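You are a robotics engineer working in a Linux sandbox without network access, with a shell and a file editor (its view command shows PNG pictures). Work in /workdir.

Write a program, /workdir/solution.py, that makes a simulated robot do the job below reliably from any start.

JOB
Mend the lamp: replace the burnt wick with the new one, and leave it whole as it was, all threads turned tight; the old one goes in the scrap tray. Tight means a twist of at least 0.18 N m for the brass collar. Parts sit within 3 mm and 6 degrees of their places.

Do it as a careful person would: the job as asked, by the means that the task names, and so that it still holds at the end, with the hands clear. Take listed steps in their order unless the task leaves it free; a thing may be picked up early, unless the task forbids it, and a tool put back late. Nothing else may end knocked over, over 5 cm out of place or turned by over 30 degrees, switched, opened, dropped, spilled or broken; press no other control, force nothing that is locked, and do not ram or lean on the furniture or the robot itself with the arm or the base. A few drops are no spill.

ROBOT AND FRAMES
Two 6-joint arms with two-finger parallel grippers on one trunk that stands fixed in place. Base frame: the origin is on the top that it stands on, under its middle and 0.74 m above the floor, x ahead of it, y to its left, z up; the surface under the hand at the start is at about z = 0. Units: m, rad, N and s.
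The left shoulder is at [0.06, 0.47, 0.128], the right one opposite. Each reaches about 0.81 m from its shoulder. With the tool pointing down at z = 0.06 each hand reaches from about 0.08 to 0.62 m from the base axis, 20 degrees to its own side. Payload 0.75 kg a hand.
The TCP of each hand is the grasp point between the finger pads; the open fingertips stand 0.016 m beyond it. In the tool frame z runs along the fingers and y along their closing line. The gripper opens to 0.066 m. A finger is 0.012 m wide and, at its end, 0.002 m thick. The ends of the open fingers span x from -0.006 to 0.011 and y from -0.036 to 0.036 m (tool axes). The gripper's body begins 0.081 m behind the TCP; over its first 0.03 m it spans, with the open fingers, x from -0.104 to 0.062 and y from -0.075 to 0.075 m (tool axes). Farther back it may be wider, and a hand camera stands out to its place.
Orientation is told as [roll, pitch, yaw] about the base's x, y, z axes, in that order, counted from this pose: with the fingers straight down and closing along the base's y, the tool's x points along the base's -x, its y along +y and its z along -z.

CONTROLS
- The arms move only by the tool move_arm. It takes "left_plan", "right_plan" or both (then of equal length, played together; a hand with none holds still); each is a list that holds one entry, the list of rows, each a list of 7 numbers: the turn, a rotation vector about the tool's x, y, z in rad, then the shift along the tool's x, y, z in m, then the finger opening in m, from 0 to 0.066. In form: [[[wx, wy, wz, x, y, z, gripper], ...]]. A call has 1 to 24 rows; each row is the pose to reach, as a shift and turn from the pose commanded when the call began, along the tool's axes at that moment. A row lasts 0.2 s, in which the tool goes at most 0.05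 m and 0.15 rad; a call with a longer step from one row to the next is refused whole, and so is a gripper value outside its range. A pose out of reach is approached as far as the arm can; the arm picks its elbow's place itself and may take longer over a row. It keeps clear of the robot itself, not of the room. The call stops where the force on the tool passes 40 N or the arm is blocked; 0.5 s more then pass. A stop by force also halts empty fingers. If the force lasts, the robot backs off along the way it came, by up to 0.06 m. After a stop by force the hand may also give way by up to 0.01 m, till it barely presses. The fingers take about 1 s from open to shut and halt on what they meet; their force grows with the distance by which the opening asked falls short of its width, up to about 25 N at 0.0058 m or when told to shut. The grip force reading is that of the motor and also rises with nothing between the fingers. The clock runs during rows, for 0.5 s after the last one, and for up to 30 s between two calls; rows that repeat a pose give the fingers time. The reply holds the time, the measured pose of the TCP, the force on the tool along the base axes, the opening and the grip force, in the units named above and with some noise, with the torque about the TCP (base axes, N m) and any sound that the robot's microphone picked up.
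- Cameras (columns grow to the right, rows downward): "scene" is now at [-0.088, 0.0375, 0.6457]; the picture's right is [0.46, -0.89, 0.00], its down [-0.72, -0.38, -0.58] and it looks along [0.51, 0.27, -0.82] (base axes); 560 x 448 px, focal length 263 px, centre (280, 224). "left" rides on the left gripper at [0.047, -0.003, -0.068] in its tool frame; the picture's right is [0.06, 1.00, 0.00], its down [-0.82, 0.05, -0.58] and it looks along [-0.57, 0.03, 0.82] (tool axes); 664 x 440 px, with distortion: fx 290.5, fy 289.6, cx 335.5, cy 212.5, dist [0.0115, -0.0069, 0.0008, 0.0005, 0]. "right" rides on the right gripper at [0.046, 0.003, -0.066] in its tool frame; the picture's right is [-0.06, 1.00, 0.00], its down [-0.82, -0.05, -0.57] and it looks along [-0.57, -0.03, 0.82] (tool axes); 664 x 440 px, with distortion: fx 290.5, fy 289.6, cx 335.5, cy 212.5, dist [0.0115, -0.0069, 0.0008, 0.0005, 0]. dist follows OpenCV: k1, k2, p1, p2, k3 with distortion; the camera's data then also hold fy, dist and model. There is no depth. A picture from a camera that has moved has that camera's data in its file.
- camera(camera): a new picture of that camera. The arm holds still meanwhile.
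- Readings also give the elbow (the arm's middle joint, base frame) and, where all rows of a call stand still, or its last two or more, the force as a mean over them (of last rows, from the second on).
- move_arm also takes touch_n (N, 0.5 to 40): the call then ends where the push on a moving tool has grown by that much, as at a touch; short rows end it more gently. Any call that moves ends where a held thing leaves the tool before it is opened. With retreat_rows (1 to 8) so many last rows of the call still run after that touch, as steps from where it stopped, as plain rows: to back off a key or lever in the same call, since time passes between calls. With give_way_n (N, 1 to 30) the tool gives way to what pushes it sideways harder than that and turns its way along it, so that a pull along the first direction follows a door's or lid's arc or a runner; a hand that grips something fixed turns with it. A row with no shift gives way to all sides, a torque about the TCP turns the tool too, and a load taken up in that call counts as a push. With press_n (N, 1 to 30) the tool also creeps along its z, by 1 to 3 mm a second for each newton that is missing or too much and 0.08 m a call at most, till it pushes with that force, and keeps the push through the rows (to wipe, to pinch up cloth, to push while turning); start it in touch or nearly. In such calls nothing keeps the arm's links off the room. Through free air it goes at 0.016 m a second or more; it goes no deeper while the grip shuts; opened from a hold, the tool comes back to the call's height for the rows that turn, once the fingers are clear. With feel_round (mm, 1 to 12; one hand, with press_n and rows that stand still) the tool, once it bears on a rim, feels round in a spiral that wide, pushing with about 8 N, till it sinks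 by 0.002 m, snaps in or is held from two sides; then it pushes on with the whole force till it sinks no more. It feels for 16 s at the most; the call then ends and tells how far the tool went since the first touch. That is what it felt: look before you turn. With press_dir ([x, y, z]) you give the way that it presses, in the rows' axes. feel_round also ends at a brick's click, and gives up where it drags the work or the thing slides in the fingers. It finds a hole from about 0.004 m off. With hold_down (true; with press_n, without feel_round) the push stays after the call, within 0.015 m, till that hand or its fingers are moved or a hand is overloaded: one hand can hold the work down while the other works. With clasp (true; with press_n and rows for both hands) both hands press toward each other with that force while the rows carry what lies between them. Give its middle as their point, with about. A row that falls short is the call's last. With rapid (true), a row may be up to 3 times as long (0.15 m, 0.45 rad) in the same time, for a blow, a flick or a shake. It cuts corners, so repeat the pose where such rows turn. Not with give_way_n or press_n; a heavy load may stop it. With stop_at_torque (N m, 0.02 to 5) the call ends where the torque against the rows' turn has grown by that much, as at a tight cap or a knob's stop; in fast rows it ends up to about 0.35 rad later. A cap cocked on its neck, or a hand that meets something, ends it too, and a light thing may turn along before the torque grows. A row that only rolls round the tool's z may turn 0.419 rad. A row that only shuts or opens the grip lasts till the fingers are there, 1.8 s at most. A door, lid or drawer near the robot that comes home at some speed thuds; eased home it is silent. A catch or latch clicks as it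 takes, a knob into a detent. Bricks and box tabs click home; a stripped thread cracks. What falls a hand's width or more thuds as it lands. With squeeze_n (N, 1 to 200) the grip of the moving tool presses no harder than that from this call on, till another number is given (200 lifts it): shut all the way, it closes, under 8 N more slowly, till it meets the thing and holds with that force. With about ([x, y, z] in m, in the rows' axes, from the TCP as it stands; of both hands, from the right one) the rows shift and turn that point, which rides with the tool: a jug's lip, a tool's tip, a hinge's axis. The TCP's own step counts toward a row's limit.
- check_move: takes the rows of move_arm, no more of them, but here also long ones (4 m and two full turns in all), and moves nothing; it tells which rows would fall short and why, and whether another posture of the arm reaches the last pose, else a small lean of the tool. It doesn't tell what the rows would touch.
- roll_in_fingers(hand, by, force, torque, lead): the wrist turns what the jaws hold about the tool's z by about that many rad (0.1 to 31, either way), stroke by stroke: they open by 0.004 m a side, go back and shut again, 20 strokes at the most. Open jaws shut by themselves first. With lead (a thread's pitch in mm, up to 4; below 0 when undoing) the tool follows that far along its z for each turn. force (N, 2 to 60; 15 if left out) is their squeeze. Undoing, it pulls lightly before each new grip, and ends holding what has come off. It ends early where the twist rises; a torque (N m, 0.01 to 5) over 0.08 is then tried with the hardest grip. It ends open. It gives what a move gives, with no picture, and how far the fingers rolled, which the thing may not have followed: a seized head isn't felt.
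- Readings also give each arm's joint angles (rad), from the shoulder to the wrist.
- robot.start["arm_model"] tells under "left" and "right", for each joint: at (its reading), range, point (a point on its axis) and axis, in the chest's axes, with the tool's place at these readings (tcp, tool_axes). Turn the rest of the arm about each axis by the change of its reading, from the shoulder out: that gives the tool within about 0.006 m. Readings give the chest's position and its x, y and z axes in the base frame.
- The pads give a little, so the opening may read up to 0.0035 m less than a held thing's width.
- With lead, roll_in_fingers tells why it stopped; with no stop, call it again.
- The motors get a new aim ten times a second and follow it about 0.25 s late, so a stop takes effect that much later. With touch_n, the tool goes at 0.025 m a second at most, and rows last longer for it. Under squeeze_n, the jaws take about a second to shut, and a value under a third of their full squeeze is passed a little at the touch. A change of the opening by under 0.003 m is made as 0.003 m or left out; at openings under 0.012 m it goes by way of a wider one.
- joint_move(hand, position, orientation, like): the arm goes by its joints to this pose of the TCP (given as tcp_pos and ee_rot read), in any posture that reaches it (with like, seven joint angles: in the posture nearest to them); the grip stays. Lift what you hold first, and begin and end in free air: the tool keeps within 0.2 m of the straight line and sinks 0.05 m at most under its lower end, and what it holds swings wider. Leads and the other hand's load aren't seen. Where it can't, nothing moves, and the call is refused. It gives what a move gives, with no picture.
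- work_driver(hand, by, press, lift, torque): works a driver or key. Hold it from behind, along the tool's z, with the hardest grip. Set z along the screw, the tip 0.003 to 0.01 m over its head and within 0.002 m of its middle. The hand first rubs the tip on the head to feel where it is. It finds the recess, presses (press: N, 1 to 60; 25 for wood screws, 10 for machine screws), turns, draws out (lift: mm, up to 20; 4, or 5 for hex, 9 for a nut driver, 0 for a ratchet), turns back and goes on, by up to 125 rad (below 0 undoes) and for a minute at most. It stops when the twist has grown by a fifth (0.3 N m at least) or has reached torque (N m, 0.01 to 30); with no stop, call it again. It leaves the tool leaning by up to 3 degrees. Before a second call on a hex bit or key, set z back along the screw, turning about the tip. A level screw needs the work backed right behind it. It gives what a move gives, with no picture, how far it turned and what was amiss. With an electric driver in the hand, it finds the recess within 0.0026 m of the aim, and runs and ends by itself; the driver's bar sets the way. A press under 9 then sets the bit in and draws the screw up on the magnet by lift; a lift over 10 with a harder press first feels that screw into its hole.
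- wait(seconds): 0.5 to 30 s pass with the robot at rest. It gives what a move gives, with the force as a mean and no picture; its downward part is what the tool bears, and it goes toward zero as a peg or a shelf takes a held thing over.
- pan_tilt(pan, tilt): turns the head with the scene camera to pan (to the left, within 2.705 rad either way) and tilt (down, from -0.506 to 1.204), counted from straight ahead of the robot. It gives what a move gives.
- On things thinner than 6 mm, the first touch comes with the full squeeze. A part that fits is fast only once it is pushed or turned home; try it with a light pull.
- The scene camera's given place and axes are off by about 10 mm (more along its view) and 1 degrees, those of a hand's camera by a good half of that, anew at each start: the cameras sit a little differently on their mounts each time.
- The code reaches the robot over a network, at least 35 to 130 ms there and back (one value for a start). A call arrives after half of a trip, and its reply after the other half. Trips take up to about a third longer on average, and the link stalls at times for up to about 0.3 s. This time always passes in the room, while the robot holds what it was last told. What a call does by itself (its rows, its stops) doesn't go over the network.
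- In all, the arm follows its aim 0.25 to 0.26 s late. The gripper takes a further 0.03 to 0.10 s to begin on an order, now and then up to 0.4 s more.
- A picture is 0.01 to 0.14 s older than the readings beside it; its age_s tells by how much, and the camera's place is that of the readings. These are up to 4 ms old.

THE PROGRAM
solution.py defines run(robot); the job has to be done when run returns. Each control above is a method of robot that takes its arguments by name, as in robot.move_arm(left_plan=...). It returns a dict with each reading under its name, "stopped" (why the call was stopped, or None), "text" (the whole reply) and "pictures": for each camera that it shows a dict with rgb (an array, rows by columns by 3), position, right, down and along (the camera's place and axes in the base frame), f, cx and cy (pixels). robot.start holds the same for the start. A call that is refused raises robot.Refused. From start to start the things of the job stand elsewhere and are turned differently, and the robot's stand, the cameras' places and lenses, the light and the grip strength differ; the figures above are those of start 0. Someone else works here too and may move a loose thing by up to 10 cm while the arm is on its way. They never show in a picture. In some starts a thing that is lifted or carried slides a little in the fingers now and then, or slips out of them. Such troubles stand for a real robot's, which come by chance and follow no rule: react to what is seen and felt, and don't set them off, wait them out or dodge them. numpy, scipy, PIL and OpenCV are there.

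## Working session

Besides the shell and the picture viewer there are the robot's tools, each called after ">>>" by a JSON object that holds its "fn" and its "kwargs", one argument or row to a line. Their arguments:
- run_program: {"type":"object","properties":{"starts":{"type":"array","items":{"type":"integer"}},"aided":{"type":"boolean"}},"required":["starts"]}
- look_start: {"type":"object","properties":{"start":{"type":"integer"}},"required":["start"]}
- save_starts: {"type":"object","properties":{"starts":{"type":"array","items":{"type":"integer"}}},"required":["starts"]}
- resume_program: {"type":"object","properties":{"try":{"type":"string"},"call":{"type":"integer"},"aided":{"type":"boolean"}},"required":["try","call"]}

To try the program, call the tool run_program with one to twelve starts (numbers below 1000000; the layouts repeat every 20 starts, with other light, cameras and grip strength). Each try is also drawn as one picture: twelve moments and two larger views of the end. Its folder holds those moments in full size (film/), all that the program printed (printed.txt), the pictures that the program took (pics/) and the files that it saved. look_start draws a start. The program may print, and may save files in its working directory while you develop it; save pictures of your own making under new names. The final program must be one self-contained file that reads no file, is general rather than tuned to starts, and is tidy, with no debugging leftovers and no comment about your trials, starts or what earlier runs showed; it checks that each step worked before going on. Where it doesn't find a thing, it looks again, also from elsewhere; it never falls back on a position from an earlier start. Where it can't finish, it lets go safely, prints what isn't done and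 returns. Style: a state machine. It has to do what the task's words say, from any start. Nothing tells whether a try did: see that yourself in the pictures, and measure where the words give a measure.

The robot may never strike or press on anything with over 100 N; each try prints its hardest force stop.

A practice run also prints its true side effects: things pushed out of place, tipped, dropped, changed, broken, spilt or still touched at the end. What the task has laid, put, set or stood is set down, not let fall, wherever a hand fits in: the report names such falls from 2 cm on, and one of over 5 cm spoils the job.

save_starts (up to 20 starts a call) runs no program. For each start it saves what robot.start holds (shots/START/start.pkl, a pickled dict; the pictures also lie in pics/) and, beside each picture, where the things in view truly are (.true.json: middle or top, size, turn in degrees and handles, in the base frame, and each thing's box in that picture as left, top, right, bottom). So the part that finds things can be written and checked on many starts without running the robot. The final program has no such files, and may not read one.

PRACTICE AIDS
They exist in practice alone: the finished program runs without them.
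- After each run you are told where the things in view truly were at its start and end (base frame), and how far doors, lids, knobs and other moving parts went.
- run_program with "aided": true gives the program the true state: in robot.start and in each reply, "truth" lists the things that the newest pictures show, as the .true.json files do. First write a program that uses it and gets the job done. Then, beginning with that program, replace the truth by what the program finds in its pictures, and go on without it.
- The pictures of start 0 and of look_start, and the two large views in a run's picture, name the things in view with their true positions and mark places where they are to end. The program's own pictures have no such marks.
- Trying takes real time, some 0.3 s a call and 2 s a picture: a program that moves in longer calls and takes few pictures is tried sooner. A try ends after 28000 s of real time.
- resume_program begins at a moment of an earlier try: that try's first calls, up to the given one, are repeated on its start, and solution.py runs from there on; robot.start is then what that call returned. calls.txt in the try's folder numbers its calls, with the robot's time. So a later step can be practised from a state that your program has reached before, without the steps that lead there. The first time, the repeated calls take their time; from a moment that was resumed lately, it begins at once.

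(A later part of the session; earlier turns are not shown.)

```bash
cd /workdir && cat src/a_vision.py
```

```text
"""Replace an oil lamp's burnt wick.

Chimney, cone and collar are taken off and stood on the table, the burnt wick is set in the
scrap tray, and the lamp is built up again round the new wick. The parts are found by fitting
their outlines to pictures; the same fits correct the arms' readings. Mender holds the states.
"""

from itertools import product

import cv2
import numpy as np
from scipy.spatial.transform import Rotation

UP = np.array([0.0, 0.0, 1.0])


# ---------------------------------------------------------------- geometry

def unit(v):
    return v / (np.linalg.norm(v, axis=-1, keepdims=True) + 1e-12)


def turn(vector):
    return Rotation.from_rotvec(vector).as_matrix()


def turn_of(matrix):
    return Rotation.from_matrix(matrix).as_rotvec()


def swing(a, b):
    """The shortest turn that takes direction a to direction b."""
    a, b = unit(a), unit(b)
    normal = np.cross(a, b)
    if np.linalg.norm(normal) < 1e-9 and a @ b < 0:
        return turn(np.pi * unit(np.cross(a, [a[1] + 0.3, a[2] + 0.5, a[0]])))
    return turn(unit(normal) * np.arctan2(np.linalg.norm(normal), a @ b))


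def angle(a, b):
    return float(np.arccos(np.clip(unit(a) @ unit(b), -1, 1)))


class Pose:
    """A rigid motion: a turn R, then a shift p."""

    def __init__(self, R=np.eye(3), p=(0, 0, 0)):
        self.R, self.p = np.array(R, float), np.array(p, float)

    def __matmul__(self, other):
        return Pose(self.R @ other.R, self.R @ other.p + self.p)

    def __call__(self, points):
        return np.asarray(points) @ self.R.T + self.p

    @property
    def inv(self):
        return Pose(self.R.T, -self.R.T @ self.p)

    @property
    def axis(self):
        return self.R[:, 2]

    def shifted(self, by):
        return Pose(self.R, self.p + by)

    def turned(self, R, about):
        return Pose(R @ self.R, R @ (self.p - about) + about)


# ------------------------------------------------------------------ shapes

# What tells the inside of an outline from its outside, as weights on L*a*b*.
NONE, ANY, DARK, RED, YELLOW = range(5)
CUES = np.array([[0, 0, 0], [0, 0, 0], [-1, 0, 0], [0.2, 1.6, 0.4], [0, 0, 1.6]], np.float32)


class Turned:
    """A turned part. Its profile runs outward and up: radius and height in mm,
    the cue of an outline there, and the cue of a crease that shows on the face."""

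    def __init__(self, profile, clear=False):
        rows = np.array([tuple(row) + (NONE,) * (4 - len(row)) for row in profile], float)
        self.rz, self.cue, self.crease = rows[:, :2] / 1000, rows[:, 2].astype(int), rows[:, 3].astype(int)
        self.clear = clear
        run = np.roll(self.rz, -1, 0) - self.rz
        self.normal = unit(np.c_[run[:, 1], -run[:, 0]])
        self.radius, self.height = self.rz.max(0)
        a = np.linspace(0, 2 * np.pi, 16, endpoint=False)
        self.hull = np.vstack([np.c_[r * np.cos(a), r * np.sin(a), np.full(16, z)] for r, z in self.rz])
        grid = np.zeros((int(self.height * 4000) + 3, int(self.radius * 4000) + 3), np.uint8)
        cv2.fillPoly(grid, [np.int32(np.round(self.rz * 4000)) + [0, 1]], 1)
        self.grid = cv2.erode(grid, np.ones((3, 3), np.uint8)).astype(bool)

    def all_round(self):
        """The same part with all of its outlines, to be seen from any side."""
        cue = np.where((self.cue == NONE) & (self.rz[:, 0] > 0), ANY, self.cue)
        return Turned(np.c_[self.rz * 1000, cue, self.crease], self.clear)

    def edges(self, eye, step):
        """Rows of point, tangent, outward normal and cue for the edges that face the eye."""
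        rho, bearing, h = np.hypot(eye[0], eye[1]) + 1e-9, np.arctan2(eye[1], eye[0]), eye[2]
        rows = []
        for i, (r, z) in enumerate(self.rz):
            if not (self.cue[i] or self.crease[i]):
                continue
            before, after = self.normal[i - 1], self.normal[i]
            count = max(12, int(2 * np.pi * r / step))
            a = (np.arange(count) + 0.5) * 2 * np.pi / count
            faces = [n[0] * (rho * np.cos(a) - r) + n[1] * (h - z) > 0 for n in (before, after)]
            outline = (faces[0] != faces[1]) & (before[0] * after[1] > before[1] * after[0])
            cue = np.where(outline, self.cue[i], self.crease[i] * (faces[0] & faces[1]))
            c, s, one = np.cos(a + bearing), np.sin(a + bearing), np.ones(count)
            n = before + after
            rows.append(np.c_[r * c, r * s, z * one, -s, c, 0 * one, n[0] * c, n[0] * s, n[1] * one, cue][cue > 0])
            j = (i + 1) % len(self.rz)
            if not (self.cue[i] and self.cue[j]) or after[0] < 1e-3:
                continue
            cosine = (r + after[1] * (z - h) / after[0]) / rho
            if abs(cosine) >= 1:
                continue
            for a in bearing + np.arccos(cosine) * np.array([1, -1]):
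                lift = np.array([[np.cos(a), np.sin(a), 0], [0, 0, 1]])
                start, run = self.rz[i] @ lift, (self.rz[j] - self.rz[i]) @ lift
                count = int(round(np.linalg.norm(np.cross(run, unit(eye - start))) / step))
                share = (np.arange(count) + 0.5) / max(count, 1)
                rest = np.r_[unit(run), after @ lift, self.cue[i]]
                rows.append(np.c_[start + np.outer(share, run), np.tile(rest, (count, 1))])
        return np.vstack(rows) if rows else np.zeros((0, 10))

    def hides(self, points, eye):
        """Which of the points lie behind this part, seen from the eye."""
        t = np.r_[np.arange(0.0015, 0.02, 0.00075), np.arange(0.02, 0.2, 0.0015)]
        ray = points[:, None] + unit(eye - points)[:, None] * t[:, None]
        r = (np.hypot(ray[..., 0], ray[..., 1]) * 4000 + 0.5).astype(int)
        z = np.floor(ray[..., 2] * 4000 + 1.5).astype(int)
        near = (r < self.grid.shape[1]) & (z >= 0) & (z < self.grid.shape[0])
        near &= t < np.linalg.norm(eye - points, axis=1)[:, None]
        return (near & self.grid[z * near, r * near]).any(1)


class Stack:
    """Turned parts on one axis, each at its height. Screens only hide what lies behind them."""

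    def __init__(self, *layers, screens=()):
        self.layers, self.screens = layers, tuple(screens)
        self.radius = max(part.radius for part, _ in layers)
        self.height = max(part.height + z for part, z in layers)
        self.clear = all(part.clear for part, _ in layers)

    def edges(self, eye, step):
        rows = [part.edges(eye - z * UP, step) for part, z in self.layers]
        for block, (_, z) in zip(rows, self.layers):
            block[:, 2] += z
        rows = np.vstack(rows)
        for part, z in self.screens + (() if self.clear else self.layers):
            rows = rows[~part.hides(rows[:, :3] - z * UP, eye - z * UP)]
        return rows


class Lines:
    """Straight edges, each as start, end, outward normal (mm) and cue."""

    height, clear = 0.0, False

    def __init__(self, lines):
        self.lines = [(np.array(a) / 1000, np.array(b) / 1000, n, cue) for a, b, n, cue in lines]

    def edges(self, eye, step):
        rows = []
        for a, b, normal, cue in self.lines:
            count = max(3, int(np.linalg.norm(b - a) / step))
            share = (np.arange(count) + 0.5) / count
            rows.append(np.c_[a + np.outer(share, b - a), np.tile(np.r_[unit(b - a), normal, cue], (count, 1))])
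        return np.vstack(rows)


# ---------------------------------------------------------------- pictures

class Picture:
    """One picture. Points are given in the camera's axes (right, down, along)."""

    def __init__(self, data):
        self.rgb = np.ascontiguousarray(data["rgb"], np.uint8)
        self.size = np.array(self.rgb.shape[1::-1])
        self.f = np.array([data["f"], data.get("fy", data["f"])], float)
        self.centre = np.array([data["cx"], data["cy"]], float)
        self.dist = np.array(data.get("dist", np.zeros(5)), float)
        u, _, v = np.linalg.svd(np.array([data["right"], data["down"], data["along"]], float).T)
        self.pose = Pose(u @ v, data["position"])
        lab = cv2.cvtColor(self.rgb.astype(np.float32) / 255, cv2.COLOR_RGB2Lab)
        self.lab = cv2.GaussianBlur(lab, (0, 0), 0.7)
        self.free = np.ones(self.rgb.shape[:2], np.uint8)
        self.glare = cv2.erode(np.float32(self.rgb.min(2) > 240), np.ones((7, 7), np.uint8))
        self.slot = None

    def pixels(self, points):
        depth = np.maximum(points[..., 2], 1e-3)
        x, y = points[..., 0] / depth, points[..., 1] / depth
        k1, k2, p1, p2, k3 = self.dist
        r2 = np.minimum(x * x + y * y, 3.0)
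        radial = 1 + r2 * (k1 + r2 * (k2 + r2 * k3))
        return self.centre + self.f * np.stack([x * radial + 2 * p1 * x * y + p2 * (r2 + 2 * x * x),
                                                y * radial + 2 * p2 * x * y + p1 * (r2 + 2 * y * y)], -1)

    def rays(self, pixels):
        K = np.array([[self.f[0], 0, self.centre[0]], [0, self.f[1], self.centre[1]], [0, 0, 1]])
        flat = cv2.undistortPoints(np.asarray(pixels, float).reshape(-1, 1, 2), K, self.dist).reshape(-1, 2)
        return np.c_[flat, np.ones(len(flat))]

    def sample(self, pixels, image=None):
        at = pixels.astype(np.float32)
        return cv2.remap(self.lab if image is None else image, at[..., 0], at[..., 1], cv2.INTER_LINEAR,
                         borderMode=cv2.BORDER_REPLICATE)

    def frames(self, pixels):
        return ((pixels > 3) & (pixels < self.size - 4)).all(-1)

    def shows(self, pixels):
        at = np.clip(np.round(pixels), 0, self.size - 1).astype(int)
        return self.frames(pixels) & (self.free[at[..., 1], at[..., 0]] > 0)

    def blind_to(self, shape):
        """Glass does not show in a picture that is washed out."""
        return shape.clear and self.glare.mean() > 0.3

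    def cover(self, points, margin=3):
        """Leave out what lies behind the convex hull of these points."""
        hull = cv2.convexHull(np.int32(np.clip(self.pixels(points), -3000, 3000)))
        cv2.fillConvexPoly(self.free, hull, 0)
        cv2.polylines(self.free, [hull], True, 0, 2 * margin)

    def trace(self, model, pose, spacing=3.0, masked=True):
        """The model's visible edges: points, pixels, outward normals and cues."""
        eye = pose.inv.p
        distance = max(np.linalg.norm(eye - UP * model.height / 2), 0.05)
        rows = model.edges(eye, spacing * distance / self.f[0])
        points = pose(rows[:, :3])
        at = self.pixels(points)
        along = unit(self.pixels(points + 1e-4 * rows[:, 3:6] @ pose.R.T) - at)
        normal = np.c_[along[:, 1], -along[:, 0]]
        outward = ((self.pixels(points + 1e-4 * rows[:, 6:9] @ pose.R.T) - at) * normal).sum(1)
        normal *= np.where(outward < 0, -1, 1)[:, None]
        keep = self.shows(at) if masked else self.frames(at)
        if self.slot:
            tool, gap = self.slot
            inside = tool.inv(points)
            keep |= (np.abs(inside[:, 1]) < gap / 2) & (inside[:, 2] < 0.016) & self.frames(at)
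        keep &= points[:, 2] > 0.01
        if masked and keep.any():
            keep &= self.sample(at[None], self.glare)[0] < 0.5
        return points[keep], at[keep], normal[keep], rows[keep, 9].astype(int)

    def snap(self, at, normal, cue, reach):
        """Offset along the normal to the likeliest edge near each pixel, and its contrast."""
        t = np.arange(-2 * reach - 2, 2 * reach + 2.01, 0.5)
        line = at[:, None] + normal[:, None] * t[:, None]
        side = 1.2 * np.c_[-normal[:, 1], normal[:, 0]][:, None]
        colour = (self.sample(line - side) + self.sample(line) + self.sample(line + side)) / 3
        fall, t = colour[:, :-2] - colour[:, 2:], t[1:-1]
        contrast = np.linalg.norm(fall, axis=2)
        signed = np.einsum("ntc,nc->nt", fall, CUES[cue])
        contrast = np.where((cue == ANY)[:, None], contrast, np.clip(2 * signed, 0, contrast))
        peak = (contrast[:, 1:-1] >= contrast[:, :-2]) & (contrast[:, 1:-1] > contrast[:, 2:])
        merit = peak * np.sqrt(contrast[:, 1:-1]) * np.exp(-0.5 * (t[1:-1] / reach) ** 2)
        best, row = merit.argmax(1) + 1, np.arange(len(at))
        a, b, c = (contrast[row, best + k] for k in (-1, 0, 1))
        found = merit.max(1) > 0
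        return (t[best] + 0.25 * (a - c) / np.minimum(a - 2 * b + c, -1e-6)) * found, b * found


class Fit:
    """A model's pose in a picture. Support is the share of its edges that the picture bears out."""

    def __init__(self, pose, support=0.0, count=0, strain=0.0):
        self.pose, self.support, self.count = pose, support, count
        self.merit = support * min(1.0, count / 40) - 0.01 * strain
        self.evidence = (self.merit - 0.3) * count  # for weighing poses that show more or fewer edges


def refine(picture, model, pose, guess, pivot, shift, tilt, reaches=(3, 2, 1.5, 1, 1)):
    """Draw the model's edges onto the picture's. The guess holds it softly: its pivot to
    within shift and its turn to within tilt, each one number or one for each of its axes."""
    axes = np.kron(np.eye(2), guess.R)
    stiffness = axes / np.r_[np.ones(3) * tilt, np.ones(3) * shift] ** 2 @ axes.T

    def strayed():
        return np.r_[turn_of(pose.R @ guess.R.T), pose(pivot) - guess(pivot)]

    for reach in reaches + (None,):
        points, at, normal, cue = picture.trace(model, pose)
        if len(at) < 12:
            return Fit(pose)
        offset, contrast = picture.snap(at, normal, cue, reach or 1)
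        trust = contrast ** 2 / (contrast ** 2 + (1.5 if model.clear else 4))
        if reach is None:
            support = float(np.mean(trust * np.exp(-0.5 * (offset / 0.7) ** 2)))
            return Fit(pose, support, len(at), float(strayed() @ stiffness @ strayed()))
        slope = normal * picture.f / points[:, 2:]
        slope = np.c_[slope, -(slope * points[:, :2]).sum(1) / points[:, 2]]
        J = np.c_[np.cross(points - pose(pivot), slope), slope]
        x, away = np.zeros(6), strayed()
        for _ in range(6):
            weight = trust / (1 + ((offset - J @ x) / (0.5 * reach)) ** 2) / reach ** 2
            x = np.linalg.solve(J.T @ (J * weight[:, None]) + stiffness, J.T @ (weight * offset) - stiffness @ away)
        pose = pose.turned(turn(x[:3]), pose(pivot)).shifted(x[3:])


def edge_maps(picture, aim, focal, half):
    """Look along aim with a new focal length and rate, for every cue and each of
    16 directions, how well an edge of that kind shows at each pixel."""
    u = np.arange(-half, half + 1) / focal
    rays = np.stack(np.broadcast_arrays(u[None, :], u[:, None], 1.0), -1)
    at = picture.pixels(rays @ aim.T)
    smooth = cv2.GaussianBlur(picture.lab, (0, 0), max(0.3, 0.55 * picture.f[0] / focal))
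    colour = picture.sample(at, smooth)
    gx, gy = (cv2.Sobel(colour, cv2.CV_32F, k, 1 - k) / 8 for k in (1, 0))
    total = (gx * gx + gy * gy).sum(2) + 4
    shown = picture.shows(at)
    maps = np.zeros((len(CUES), 16) + total.shape, np.float32)
    for k in range(16):
        fall = -(np.float32(np.cos(k * np.pi / 8)) * gx + np.float32(np.sin(k * np.pi / 8)) * gy)
        energy = (fall * fall).sum(2)
        rating = np.clip(4 * energy / (total - 3.99) - 3, 0, 1) * energy / total
        for cue in range(1, len(CUES)):
            sign = 1 if cue == ANY else np.clip(2 * (fall @ CUES[cue]) / np.sqrt(energy + 1e-6), 0, 1)
            maps[cue, k] = np.where(shown, rating * sign, 0.25)
        maps[:, k] = [0.5 * (m + cv2.dilate(m, np.ones((3, 3), np.uint8))) for m in maps[:, k]]
    return maps


def template(points, normal, cue, aim, most):
    """Some of the traced edge points, with their directions in the maps that look along aim."""
    pick = np.linspace(0, len(points) - 1, min(len(points), most)).astype(int)
    flat = points[pick] @ aim
    along = np.c_[-normal[pick, 1], normal[pick, 0], np.zeros(len(pick))] @ aim
    along = along[:, :2] - flat[:, :2] / flat[:, 2:] * along[:, 2:]
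    return points[pick], np.round(np.arctan2(-along[:, 0], along[:, 1]) * 8 / np.pi).astype(int) % 16, cue[pick]


def locate(picture, model, guess, shift, tilt):
    """Find a turned model near a guess of its pose. Along and about its own axes, the
    guess may be off by about shift (m) and tilt (rad)."""
    shift, tilt, pivot = np.ones(3) * shift, np.ones(3) * tilt, UP * model.height / 2
    middle = guess(pivot)
    distance = np.linalg.norm(middle)
    points, _, normal, cue = picture.trace(model, guess, 2.0)
    if len(points) < 12:
        return Fit(guess)
    aim = swing(UP, middle)
    spreads = np.linalg.norm(aim.T @ guess.R * shift, axis=1)
    flat = points @ aim
    span = np.abs(flat[:, :2] / flat[:, 2:]).max()
    focal = min(picture.f[0] * 0.8, 45 / span)
    window = int(np.clip(2.5 * spreads[:2].max() / distance * focal, 3, 60))
    half = int(1.5 * span * focal) + window + 6
    maps = np.lib.stride_tricks.sliding_window_view(edge_maps(picture, aim, focal, half), (2 * window + 1,) * 2, (2, 3))
    points, heading, cue = template(points, normal, cue, aim, 140)
    arms = points - middle

    def steps(extent, per_pixel):
        count = min(int(extent / per_pixel / 1.5 + 0.5), 6)
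        return np.linspace(-extent, extent, 2 * count + 1) if count else [0.0]

    lever = np.percentile(np.abs(arms @ aim[:, 2]), 90) + 1e-3
    u = np.arange(-window, window + 1) / focal
    rays = np.stack(np.broadcast_arrays(u[None, :], u[:, None], 1.0), -1) @ aim.T
    trials = []
    for depth in steps(2.5 * spreads[2], distance / focal / span):
        penalty = (((rays * (distance + depth) - middle) @ guess.R / np.maximum(shift, 0.0015)) ** 2).sum(2)
        for a, b in product(*(steps(2 * extent, distance / focal / lever) for extent in tilt[:2])):
            lean = turn(guess.R @ [a, b, 0])
            seen = arms @ lean.T @ aim + UP * (distance + depth)
            at = np.round(seen[:, :2] / np.maximum(seen[:, 2:], 0.01) * focal).astype(int)
            at = np.clip(at + half - window, 0, 2 * (half - window))
            score = maps[cue, heading, at[:, 1], at[:, 0]].mean(0)
            score -= 0.004 * (penalty + (a / tilt[0]) ** 2 + (b / tilt[1]) ** 2)
            best = np.unravel_index(score.argmax(), score.shape)
            trials.append((score[best], lean, depth, rays[best]))
    trials.sort(key=lambda trial: -trial[0])
    starts, fits = [], []
    for _, lean, depth, ray in trials[:60]:
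        pose = guess.turned(lean, middle).shifted(aim[:, 2] * depth).turned(swing(middle, ray), np.zeros(3))
        marks = picture.pixels(pose(np.array([[0, 0, 0], [0, 0, model.height], [model.radius, 0, pivot[2]]])))
        if len(starts) < 4 and all(np.abs(marks - other).max() > 3 for other in starts):
            starts.append(marks)
            fits.append(refine(picture, model, pose, guess, pivot, shift, tilt))
    fits.append(refine(picture, model, guess, guess, pivot, shift, tilt))
    best = max(fits, key=lambda fit: fit.merit).pose
    for lean in 0.03 * np.array([[1, 0, 0], [-1, 0, 0], [0, 1, 0], [0, -1, 0]]):
        pose = best.turned(turn(best.R @ lean), best(pivot))
        fits.append(refine(picture, model, pose, guess, pivot, shift, tilt, (2, 1.5, 1, 1)))
    return max(fits, key=lambda fit: fit.merit)


def search(picture, camera, model, rests, centre, radius, most=8):
    """Fits, up to so many, of a thing that rests on the table, in one of the given
    ways, within radius of centre. The best comes first."""
    view, size = camera.inv, max(model.height, 2 * model.radius)
    distance = np.linalg.norm(view(centre))
    focal = min(picture.f[0], 50 * distance / size)
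    aim = swing(UP, view(centre))
    half = int(min(focal * (1.3 * radius + size) / distance, 1.1 * focal))
    maps = edge_maps(picture, aim, focal, half)
    cell = 0.14 * distance
    u = np.arange(-cell / 2, cell / 2, 1.2 * distance / focal)
    shifts = np.stack(np.meshgrid(u, u, [0]), -1).reshape(-1, 3) @ view.R.T
    u = cell * np.arange(-int(radius / cell + 0.5), int(radius / cell + 0.5) + 1)
    trials = []
    for offset in np.stack(np.meshgrid(u, u, [0]), -1).reshape(-1, 3):
        if np.linalg.norm(offset) > radius + cell / 2:
            continue
        for rest in rests:
            pose = view @ rest.shifted(centre * [1, 1, 0] + offset)
            points, _, normal, cue = picture.trace(model, pose, 2.0, masked=False)
            if len(points) < 12:
                continue
            points, heading, cue = template(points, normal, cue, aim, 60)
            seen = (points + shifts[:, None]) @ aim
            at = np.clip(np.round(seen[..., :2] / np.maximum(seen[..., 2:], 0.01) * focal) + half, 0, 2 * half)
            score = maps[cue, heading, at[..., 1].astype(int), at[..., 0].astype(int)].mean(1)
            trials.append((score.max(), pose.shifted(shifts[score.argmax()])))
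    trials.sort(key=lambda trial: -trial[0])
    pivot, starts = UP * model.height / 2, []
    for _, pose in trials[:10 * most]:
        if len(starts) < most and all(np.linalg.norm(pose(pivot) - other(pivot)) > size / 3
                                      or angle(pose.axis, other.axis) > 0.45 for other in starts):
            starts.append(pose)
    fits = [refine(picture, model, pose, pose, pivot, 0.02 * distance, 0.06, (2, 1.5, 1, 1)) for pose in starts]
    return sorted(fits, key=lambda fit: -fit.merit)


def plan_view(picture, camera, centre, radius, height, image=None):
    """The picture laid onto a level plane in 3 mm cells: their places, colours and whether they show."""
    u = np.arange(-radius, radius, 0.003)
    places = np.stack(np.broadcast_arrays(centre[0] + u[:, None], centre[1] + u[None, :], height), -1)
    seen = camera.inv(places)
    at = picture.pixels(seen)
    return places, picture.sample(at, image), picture.shows(at) & (seen[..., 2] > 0.3 * np.linalg.norm(seen, axis=2))


def tint(picture, camera, points):
    """How far the picture's colour at these points lies from the table's, allowing for a colour cast."""
    _, colour, shown = plan_view(picture, camera, points.mean(0), 0.2, 0.0)
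    own, table = picture.sample(picture.pixels(camera.inv(points))[None])[0], np.median(colour[shown], 0)
    return np.linalg.norm((np.median(own, 0) - table)[1:]) - 0.3 * np.linalg.norm(table[1:])


def find_red(picture, camera, centre, radius):
    """The middle of the patch, much redder than the table, that is most like the scrap tray in size and shape."""
    light = np.log(cv2.GaussianBlur(np.float32(picture.rgb), (0, 0), 0.7) + 5)
    places, redness, shown = plan_view(picture, camera, centre, radius, 0.015, light[..., 0] - light[..., 1])
    redness, best = redness - np.median(redness[shown]), (0.0, None)
    for least in (0.25, 0.4, 0.55, 0.7, 0.9):
        red = cv2.morphologyEx((shown & (redness > least)).astype(np.uint8), cv2.MORPH_CLOSE, np.ones((5, 5), np.uint8))
        count, labels = cv2.connectedComponents(cv2.morphologyEx(red, cv2.MORPH_OPEN, np.ones((3, 3), np.uint8)))
        for patch in (places[labels == label][:, :2] for label in range(1, count)):
            middle, size, _ = cv2.minAreaRect(np.float32(patch * 1000))
            filled = 9 * len(patch) / ((size[0] + 3) * (size[1] + 3))
            likeness = filled - 0.5 - np.abs(np.sort(size) / [110, 150] - 1).sum()
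            if likeness > best[0]:
                best = (likeness, np.r_[middle, 0] / 1000)
    return best[1]


def find_specks(picture, camera, centre, radius):
    """The places of the small patches that stand out from the bare table."""
    places, colour, shown = plan_view(picture, camera, centre, radius, 0.015)
    colour = (colour - np.median(colour[shown], 0)) * [0.5, 1, 1]
    ground = cv2.medianBlur(np.uint8(np.clip(128 + 4 * colour, 0, 255)), 51) / 4 - 32
    contrast, specks = shown * np.linalg.norm(cv2.blur(colour - ground, (2, 2)), axis=2), []
    for least in (3.5, 5, 8):
        odd = cv2.morphologyEx((contrast > least).astype(np.uint8), cv2.MORPH_CLOSE, np.ones((3, 3), np.uint8))
        count, labels = cv2.connectedComponents(cv2.morphologyEx(odd, cv2.MORPH_OPEN, np.ones((4, 4), np.uint8)))
        specks += [places[patch].mean(0) for patch in (labels == label for label in range(1, count))
                   if 30 < patch.sum() < 1200 and np.linalg.norm(ground[patch].mean(0)) < 7]
    return specks
```

```bash
cd /workdir && cat src/b_shapes.py src/c_kin.py src/d_hand.py
```

```text
from a_vision import *


# ------------------------------------------------------- the lamp and hands

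BASE = Turned([(0, 0, NONE), (66, 0, DARK), (66, 6.5, DARK), (40, 12, NONE), (14, 22, NONE), (14, 34, NONE),
               (29.8, 37.4, RED), (41.9, 44.9, RED), (47.2, 50.8, RED), (51, 60.3, RED), (49.9, 66, RED),
               (46.1, 74.6, RED), (41.4, 80.1, RED), (18, 86, YELLOW), (18, 98, YELLOW), (17.2, 100, YELLOW),
               (11.1, 100, ANY, ANY), (11, 70, NONE), (0, 70, NONE)])
COLLAR = Turned([(19, 0, NONE), (23, 0, NONE), (23, 13, NONE), (27, 14.6, YELLOW), (28.4, 15.9, YELLOW),
                 (26.6, 17, NONE), (27.5, 28, YELLOW), (26.5, 28, ANY, ANY), (24.7, 25.8, ANY), (24.7, 16, NONE, ANY),
                 (12.5, 16, NONE, ANY), (12, 19, NONE), (11, 21, NONE), (8.8, 20.8, ANY, ANY), (8.8, 13, NONE),
                 (19, 13, NONE)])
CONE = Turned([(0, 0, NONE), (17.5, 0, ANY), (17.5, 24.5, ANY, ANY), (11, 35, ANY), (8.9, 35, ANY, ANY), (8, 30, NONE),
               (0, 30, NONE)])
CHIMNEY = Turned([(22, 0, NONE), (24, 0, NONE), (23.7, 14, ANY), (28.3, 38.4, ANY), (29, 54.8, ANY), (26.3, 64.5, ANY),
                  (17.4, 91.7, ANY), (18.6, 135, ANY, ANY), (16.4, 135, ANY, ANY), (15.4, 92, NONE), (27, 53, NONE),
                  (22, 14, NONE)], clear=True)
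NEW_WICK, OLD_WICK = (
    Turned([(0, 0, NONE), (7.4, 0, YELLOW), (8.5, 2.2, YELLOW), (8.5, 28, YELLOW), (16, 28.5, ANY), (16, 31, ANY, ANY),
            (7.5, 31, cue), (7.5, 60, cue, ANY), (6.2, 60, cue), (6.2, 66.5, cue), (4.9, 68, cue), (0, 68, NONE)])
    for cue in (ANY, DARK))


def finger_edges(gap):
    """The straight edges of both fingers in the tool's axes."""
    lines = []
    for side in (-1, 1):
        y = side * gap * 500
        lines += [((6.5, y, 16), (-3.1, y, 16), (0, -side, 1), DARK),
                  ((-3.1, y, 16), (-14.6, y, -52), (-1, -side, 0), DARK),
                  ((7.6, y + side, 14.1), (19.2, y + side * 13.1, -31.9), (1, side, 0), DARK)]
    return Lines(lines)


def finger_blocks(gap):
    """Convex blocks that make up both fingers, as corner points in the tool's axes."""
    blade = [(7, 0, 16), (-3.1, 0, 16), (7, 1, 16), (22, 0, -44), (22, 16, -44), (-16, 0, -60), (-16, 16, -44)]
    knuckle = [(x, y, z) for x, z in ((22, -42), (28, -48), (30.5, -55), (28, -62), (-16, -60)) for y in (0, 30)]
    return [(np.array(block) / 1000 + [0, gap / 2, 0]) * [1, side, 1] for block in (blade, knuckle) for side in (-1, 1)]


def find_fingers(picture, guess, gap):
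    """Where the tool truly lies in the axes of its camera."""
    model = finger_edges(gap)
    light = cv2.GaussianBlur(np.log(picture.lab[..., 0] + 10), (0, 0), 2.5)
    slope = np.dstack([cv2.Sobel(light, cv2.CV_32F, k, 1 - k) for k in (1, 0)]) / 8
    slope /= np.linalg.norm(slope, axis=2, keepdims=True) + 0.04
    points, _, normal, _ = picture.trace(model, guess, 6)
    across, deep = np.arange(-0.015, 0.0151, 0.001), np.arange(-0.022, 0.0221, 0.002)
    shifts = np.stack(np.meshgrid(across, across, deep), -1).reshape(-1, 3)
    score = (picture.sample(picture.pixels(points + shifts[:, None]), slope) * normal).sum(2).mean(1)
    return refine(picture, model, guess.shifted(shifts[score.argmax()]), guess, np.zeros(3), 0.006, 0.012,
                  (4, 3, 2, 1.5, 1, 1))
from b_shapes import *


# -------------------------------------------------------------------- arms

TOOL_DOWN = np.diag([-1.0, 1.0, -1.0])


def tool_pose(reply, side):
    return Pose(Rotation.from_euler("xyz", reply[side + "_ee_rot"]).as_matrix() @ TOOL_DOWN, reply[side + "_tcp_pos"])


def twist(start, end):
    """The shift and turn, in base axes, that take one pose to another."""
    return np.r_[end.p - start.p, turn_of(end.R @ start.R.T)]


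def twisted(pose, by):
    return Pose(turn(by[3:]) @ pose.R, pose.p + by[:3])


class Chain:
    """The joints of one arm."""

    def __init__(self, start, side):
        model = start["arm_model"][side]
        chest = Pose(np.array(start["chest axes"], float).T, start["chest position"])
        self.used = [i for i, axis in enumerate(model["axis"]) if np.any(axis)]
        self.rest = np.array(model["at"])[self.used]
        self.limits = np.array(model["range"])[self.used]
        self.points = chest(np.array(model["point"])[self.used])
        self.axes = unit(np.array(model["axis"])[self.used]) @ chest.R.T
        u, _, v = np.linalg.svd(np.array(model["tool_axes"]).T)
        self.tool = chest @ Pose(u @ v, model["tcp"])
        self.shoulder = self.points[1]

    def forward(self, angles):
        """The tool's pose, its Jacobian and the joints' places."""
        carried, points, axes = Pose(), [], []
        for point, axis, by in zip(self.points, self.axes, angles - self.rest):
            points.append(carried(point))
            axes.append(carried.R @ axis)
            carried = carried.turned(turn(axes[-1] * by), points[-1])
        tool = carried @ self.tool
        return tool, np.r_[np.cross(axes, tool.p - np.array(points)).T, np.array(axes).T], np.array(points)

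    def solve(self, goal, angles, within=0.0):
        """Joint angles near the given ones that reach the goal, or come within so much of it, or None."""
        for _ in range(60):
            tool, J, _ = self.forward(angles)
            miss = twist(tool, goal)
            if np.abs(miss).max() < 1e-5:
                return angles
            step = np.linalg.solve(J.T @ J + 1e-5 * np.eye(len(angles)), J.T @ miss)
            angles = np.clip(angles + step * min(1, 0.3 / np.abs(step).max()), *self.limits.T)
        return angles if np.abs(miss).max() < within else None
from c_kin import *


OPEN = 0.066
STIFFNESS = np.array([125.0, 160.0])  # of shoulder and elbow, N m per rad


class Trouble(Exception):
    """A step did not go as it should. Thing is what has to be looked for anew, starting at place."""

    def __init__(self, message, thing=None, place=None):
        super().__init__(message)
        self.thing, self.place = thing, place


class OutOfReach(Trouble):
    """A move was not begun, because the arm cannot make it."""


class Hand:
    """One arm with its gripper and camera. Poses are true ones, as far as the
    arm's joint offsets are known from what its camera has seen."""

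    def __init__(self, robot, side):
        self.robot, self.side = robot, side
        self.chain = Chain(robot.start, side)
        self.outward = np.sign(self.chain.shoulder[1])
        self.offsets = np.zeros(6)
        self.sightings, self.era = [], 0
        self.take(robot.start)
        self.command = self.chain.forward(self.angles - self.friction(self.read)[0])[0]
        self.doubt = np.full(6, 0.01 ** 2)  # variance of each joint's command
        self.opening = OPEN
        self.fingers = self.mount = None  # the tool in the camera's axes: as first seen, and as refitted
        self.part = None                  # what the hand holds
        self.grip = self.load = None      # its pose in the camera's axes: as it was taken, and as last seen

    def take(self, reply):
        self.reply = reply
        self.read = tool_pose(reply, self.side)
        self.gap = reply[self.side + "_finger_gap"]
        self.force = np.array(reply[self.side + "_ft_force"])
        self.torque = np.array(reply[self.side + "_wrist_torque"])
        angles = np.array(reply[self.side + "_joint angles"])[self.chain.used]
        solved = self.chain.solve(self.read, angles)
        self.angles = angles if solved is None else solved

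    @property
    def pose(self):
        return self.chain.forward(self.angles + self.offsets)[0]

    @property
    def camera(self):
        return self.pose @ self.mount.inv

    @property
    def held(self):
        """The held part's pose in the tool's axes."""
        return self.mount.inv @ self.load

    @property
    def slant(self):
        """How far the held part's axis is from the tool's."""
        return angle(self.held.axis, -UP)

    @property
    def spin(self):
        return self.angles[5]

    @property
    def bearing(self):
        """The upward push on the tool that the friction of shoulder and elbow does not explain."""
        _, J, joints = self.chain.forward(self.angles)
        levers = np.cross(J[3:, 1:3].T, joints[4] - joints[1:3])
        friction = STIFFNESS * self.friction(self.read)[1][1:3]
        return ((levers @ self.force + friction) / np.minimum(levers[:, 2], -0.1)).max()

    def upright(self, at, spin=0.0):
        """The tool pointing down at a point, facing away from the shoulder but for spin."""
        away = np.asarray(at) - self.chain.shoulder
        return Pose(turn(UP * (np.arctan2(away[1], away[0]) + spin)) @ TOOL_DOWN, at)

    def spin_of(self, pose):
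        facing = self.upright(pose.p).R[:, 1]
        return np.arctan2(np.cross(facing, pose.R[:, 1])[2], facing @ pose.R[:, 1])

    def radius(self, place):
        return np.linalg.norm((place - self.chain.shoulder)[:2])

    def around(self, radius, bearing):
        """The place on the table at that distance from the shoulder and that far outward from straight ahead."""
        shoulder = self.chain.shoulder
        return np.r_[shoulder[:2] + radius * np.array([np.cos(bearing), self.outward * np.sin(bearing)]), 0]

    def ceiling(self, place):
        """How high the tool gets there, pointing down, with the elbow still bent."""
        return np.sqrt(max(0.6 ** 2 - self.radius(place) ** 2, 0)) - 0.07

    def reaches(self, place, spin, lean, back=0.0):
        """Whether the tool can lean that far over a place, go down to it and draw back,
        with wrist and elbow bent and all joints well within their stops."""
        rise = UP * np.clip(self.ceiling(place) - place[2], 0, 0.09)
        way = [self.upright(place + rise, spin * share) for share in np.linspace(0, 1, 6)]
        way += [way[-1] @ Pose(turn([0, lean * share, 0])) for share in np.linspace(0.2, 1, 5)]
        way += [way[-1].shifted(-rise) @ Pose(p=-UP * by) for by in (0, back)]
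        angles = np.r_[self.angles[:2], 1, 0, 1, 0]
        for pose in way:
            angles = self.chain.solve(pose, angles)
            if angles is None or min(angles[2], angles[4]) < 0.35:
                return False
            if np.abs(angles[:, None] - self.chain.limits).min() < 0.12:
                return False
        return True

    def friction(self, pose):
        """How far each joint sags behind its command, and how far it may stick to either side."""
        reach = self.radius(pose.p)
        return (np.array([0, 0.042 * reach - 0.0035, 0.007, 0, 0, 0]),
                np.array([0.003, 0.0228 * reach + 0.0022, 0.008, 0.0025, 0.004, 0.003]))

    def move(self, *goals, step=0.03, free=True, **options):
        """Go along straight lines through the goals, each joint's command leading by its
        friction. What is missed in free air is made up for in later moves."""
        here, start = self.pose, self.angles + self.offsets
        angles, reached, heading, commands = start, start, np.zeros(6), []
        for goal in goals:
            whole = twist(here, goal)
            count = max(1, int(np.ceil(max(np.linalg.norm(whole[:3]) / step, np.linalg.norm(whole[3:]) / 0.12))))
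            for k in range(1, count + 1):
                pose = twisted(here, whole * k / count)
                angles = self.chain.solve(pose, angles, 0.012)
                if angles is None:
                    raise OutOfReach(f"a pose is out of the {self.side} arm's reach")
                heading = np.where(np.abs(angles - reached) > 0.001, np.sign(angles - reached), heading)
                reached = np.where((angles - reached) * heading > 0, angles, reached)
                sag, play = self.friction(pose)
                aim = reached - self.offsets - sag + play * heading
                commands.append(self.chain.forward(aim)[0])
            here = goal
        self.follow(commands, **options)
        if free and self.bearing > 13:
            raise Trouble(f"the {self.side} hand has met something")
        if free:
            surprise = self.angles + self.offsets - reached
            LOG(self, surprise, heading, reached - start, len(commands))  # DEV
            self.doubt += 0.0005 ** 2 + min(0.006 * np.linalg.norm((reached - start)[:5]), 0.004) ** 2
            self.doubt += np.maximum(np.abs(surprise) - 0.005, 0) ** 2
            gain = self.doubt / (self.doubt + 0.002 ** 2) * ((heading != 0) | (np.abs(surprise) > 0.005))
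            self.doubt *= 1 - gain
            self.command = self.chain.forward(aim + gain * surprise)[0]

    def relax(self):
        """Stay in place with no joint pushing."""
        self.move(self.pose, free=False)

    def press(self, depth):
        self.move(self.pose.shifted(-UP * depth), free=False)

    def follow(self, commands, **options):
        poses, last = [], self.command
        for command in commands:
            whole = twist(last, command)
            count = max(1, int(np.ceil(max(np.linalg.norm(whole[:3]) / 0.048, np.linalg.norm(whole[3:]) / 0.145))))
            poses += [twisted(last, whole * k / count) for k in range(1, count + 1)]
            last = command
        for first in range(0, len(poses), 24):
            if not self.send(poses[first:first + 24], **options):
                raise Trouble(f"the {self.side} arm stopped: {self.reply['stopped']}")

    def send(self, commands, **options):
        """One call. Tells whether it ran to its end."""
        start, steps = self.pose, [self.command.inv @ command for command in commands]
        rows = [np.r_[turn_of(step.R), step.p, self.opening].round(7).tolist() for step in steps]
        self.take(self.robot.move_arm(**{self.side + "_plan": [rows]}, **options))
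        self.command = commands[-1]
        if self.reply["stopped"]:
            self.command, self.doubt = self.read, np.full(6, 0.006 ** 2)
        if self.part and not self.part.fills(self.gap):
            part, self.part = self.part, None
            raise Trouble(f"the {part.name} slipped out of the fingers", part, (start.p + self.pose.p) / 2)
        return not self.reply["stopped"]

    def settle(self, goal, within=0.001, step=0.02):
        """Go to a pose and correct until the readings show it."""
        for _ in range(4):
            self.move(goal, step=step)
            miss = twist(self.pose, goal)
            if max(np.linalg.norm(miss[:2]), abs(miss[2]) / 2, np.linalg.norm(miss[3:5]) / 10) < within:
                break

    def roll(self, spin, step=0.4, **options):
        """Turn the last joint alone toward that reading, for one call."""
        by = np.clip(spin - self.spin, -24 * step, 24 * step)
        count = max(1, int(np.ceil(abs(by) / step - 1e-6)))
        return self.send([self.command @ Pose(turn(-UP * by * k / count)) for k in range(1, count + 1)], **options)

    def open(self, gap=OPEN):
        self.part, self.opening = None, gap
        self.send([self.command])

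    def shut(self, part):
        self.relax()
        self.opening = 0.0
        self.era += 1
        self.send([self.command], squeeze_n=part.squeeze)
        if not part.fills(self.gap):
            raise Trouble(f"the fingers missed the {part.name}", part, self.pose.p)

    def look(self):
        picture = Picture(self.robot.camera(camera=self.side)["pictures"][self.side])
        if self.mount is None:
            fit = find_fingers(picture, picture.pose.inv @ self.read, self.gap)
            if fit.support < 0.6:
                raise Trouble("the hand's camera does not show the fingers")
            self.fingers = self.mount = fit.pose
        for block in finger_blocks(self.gap):
            picture.cover(self.fingers(block))
        picture.slot = self.fingers, self.gap
        return picture

    def recall(self, angles, seen):
        """The pose of what the camera saw at those joint angles, by what is now known of the arm."""
        return self.chain.forward(angles + self.offsets)[0] @ self.mount.inv @ seen

    def calibrate(self, name, seen, tilt_error):
        """Refit the joint offsets and the camera's mount to all the things that were
        seen upright on the table. Within one era a thing has not moved."""
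        tool, J, _ = self.chain.forward(self.angles)
        thing = tool @ self.fingers.inv @ seen
        point = thing(UP * 0.06)
        turns = np.r_[J[3:].T, tool.R.T[:2], np.zeros((2, 3))]
        shifts = np.r_[J[:3].T, np.zeros((2, 3)), tool.R.T[:2]] + np.cross(turns, point - tool.p)
        self.sightings.append(((name, self.era), self.angles[:5], np.c_[shifts, np.cross(turns, thing.axis)[:, :2]].T,
                               np.r_[UP * 0.06 - point, -thing.axis[:2]], tilt_error))
        names = sorted({sighting[0] for sighting in self.sightings})
        spreads = np.array([0.01, 0.02, 0.03, 0.06, 0.06, 0.03, 0.008, 0.008, 0.0005, 0.0005])
        rows = [np.c_[np.diag(1 / spreads), np.zeros((10, 2 * len(names) + 1))]]
        for name, angles, slopes, misses, tilt_error in self.sightings:
            places = np.zeros((5, 2 * len(names)))
            places[[0, 1], 2 * names.index(name) + np.arange(2)] = -1
            errors = np.r_[0.001, 0.001, 0.0015, tilt_error, tilt_error]
            errors *= 1 + 2 * np.linalg.norm(angles - self.angles[:5])
            rows.append(np.c_[slopes, places, misses] / errors[:, None])
        rows = np.vstack(rows)
        x = np.linalg.lstsq(rows[:, :-1], rows[:, -1], rcond=None)[0]
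        self.offsets = x[:6]
        self.mount = self.fingers @ Pose(turn([*x[6:8], 0]), [*x[8:10], 0]).inv
```

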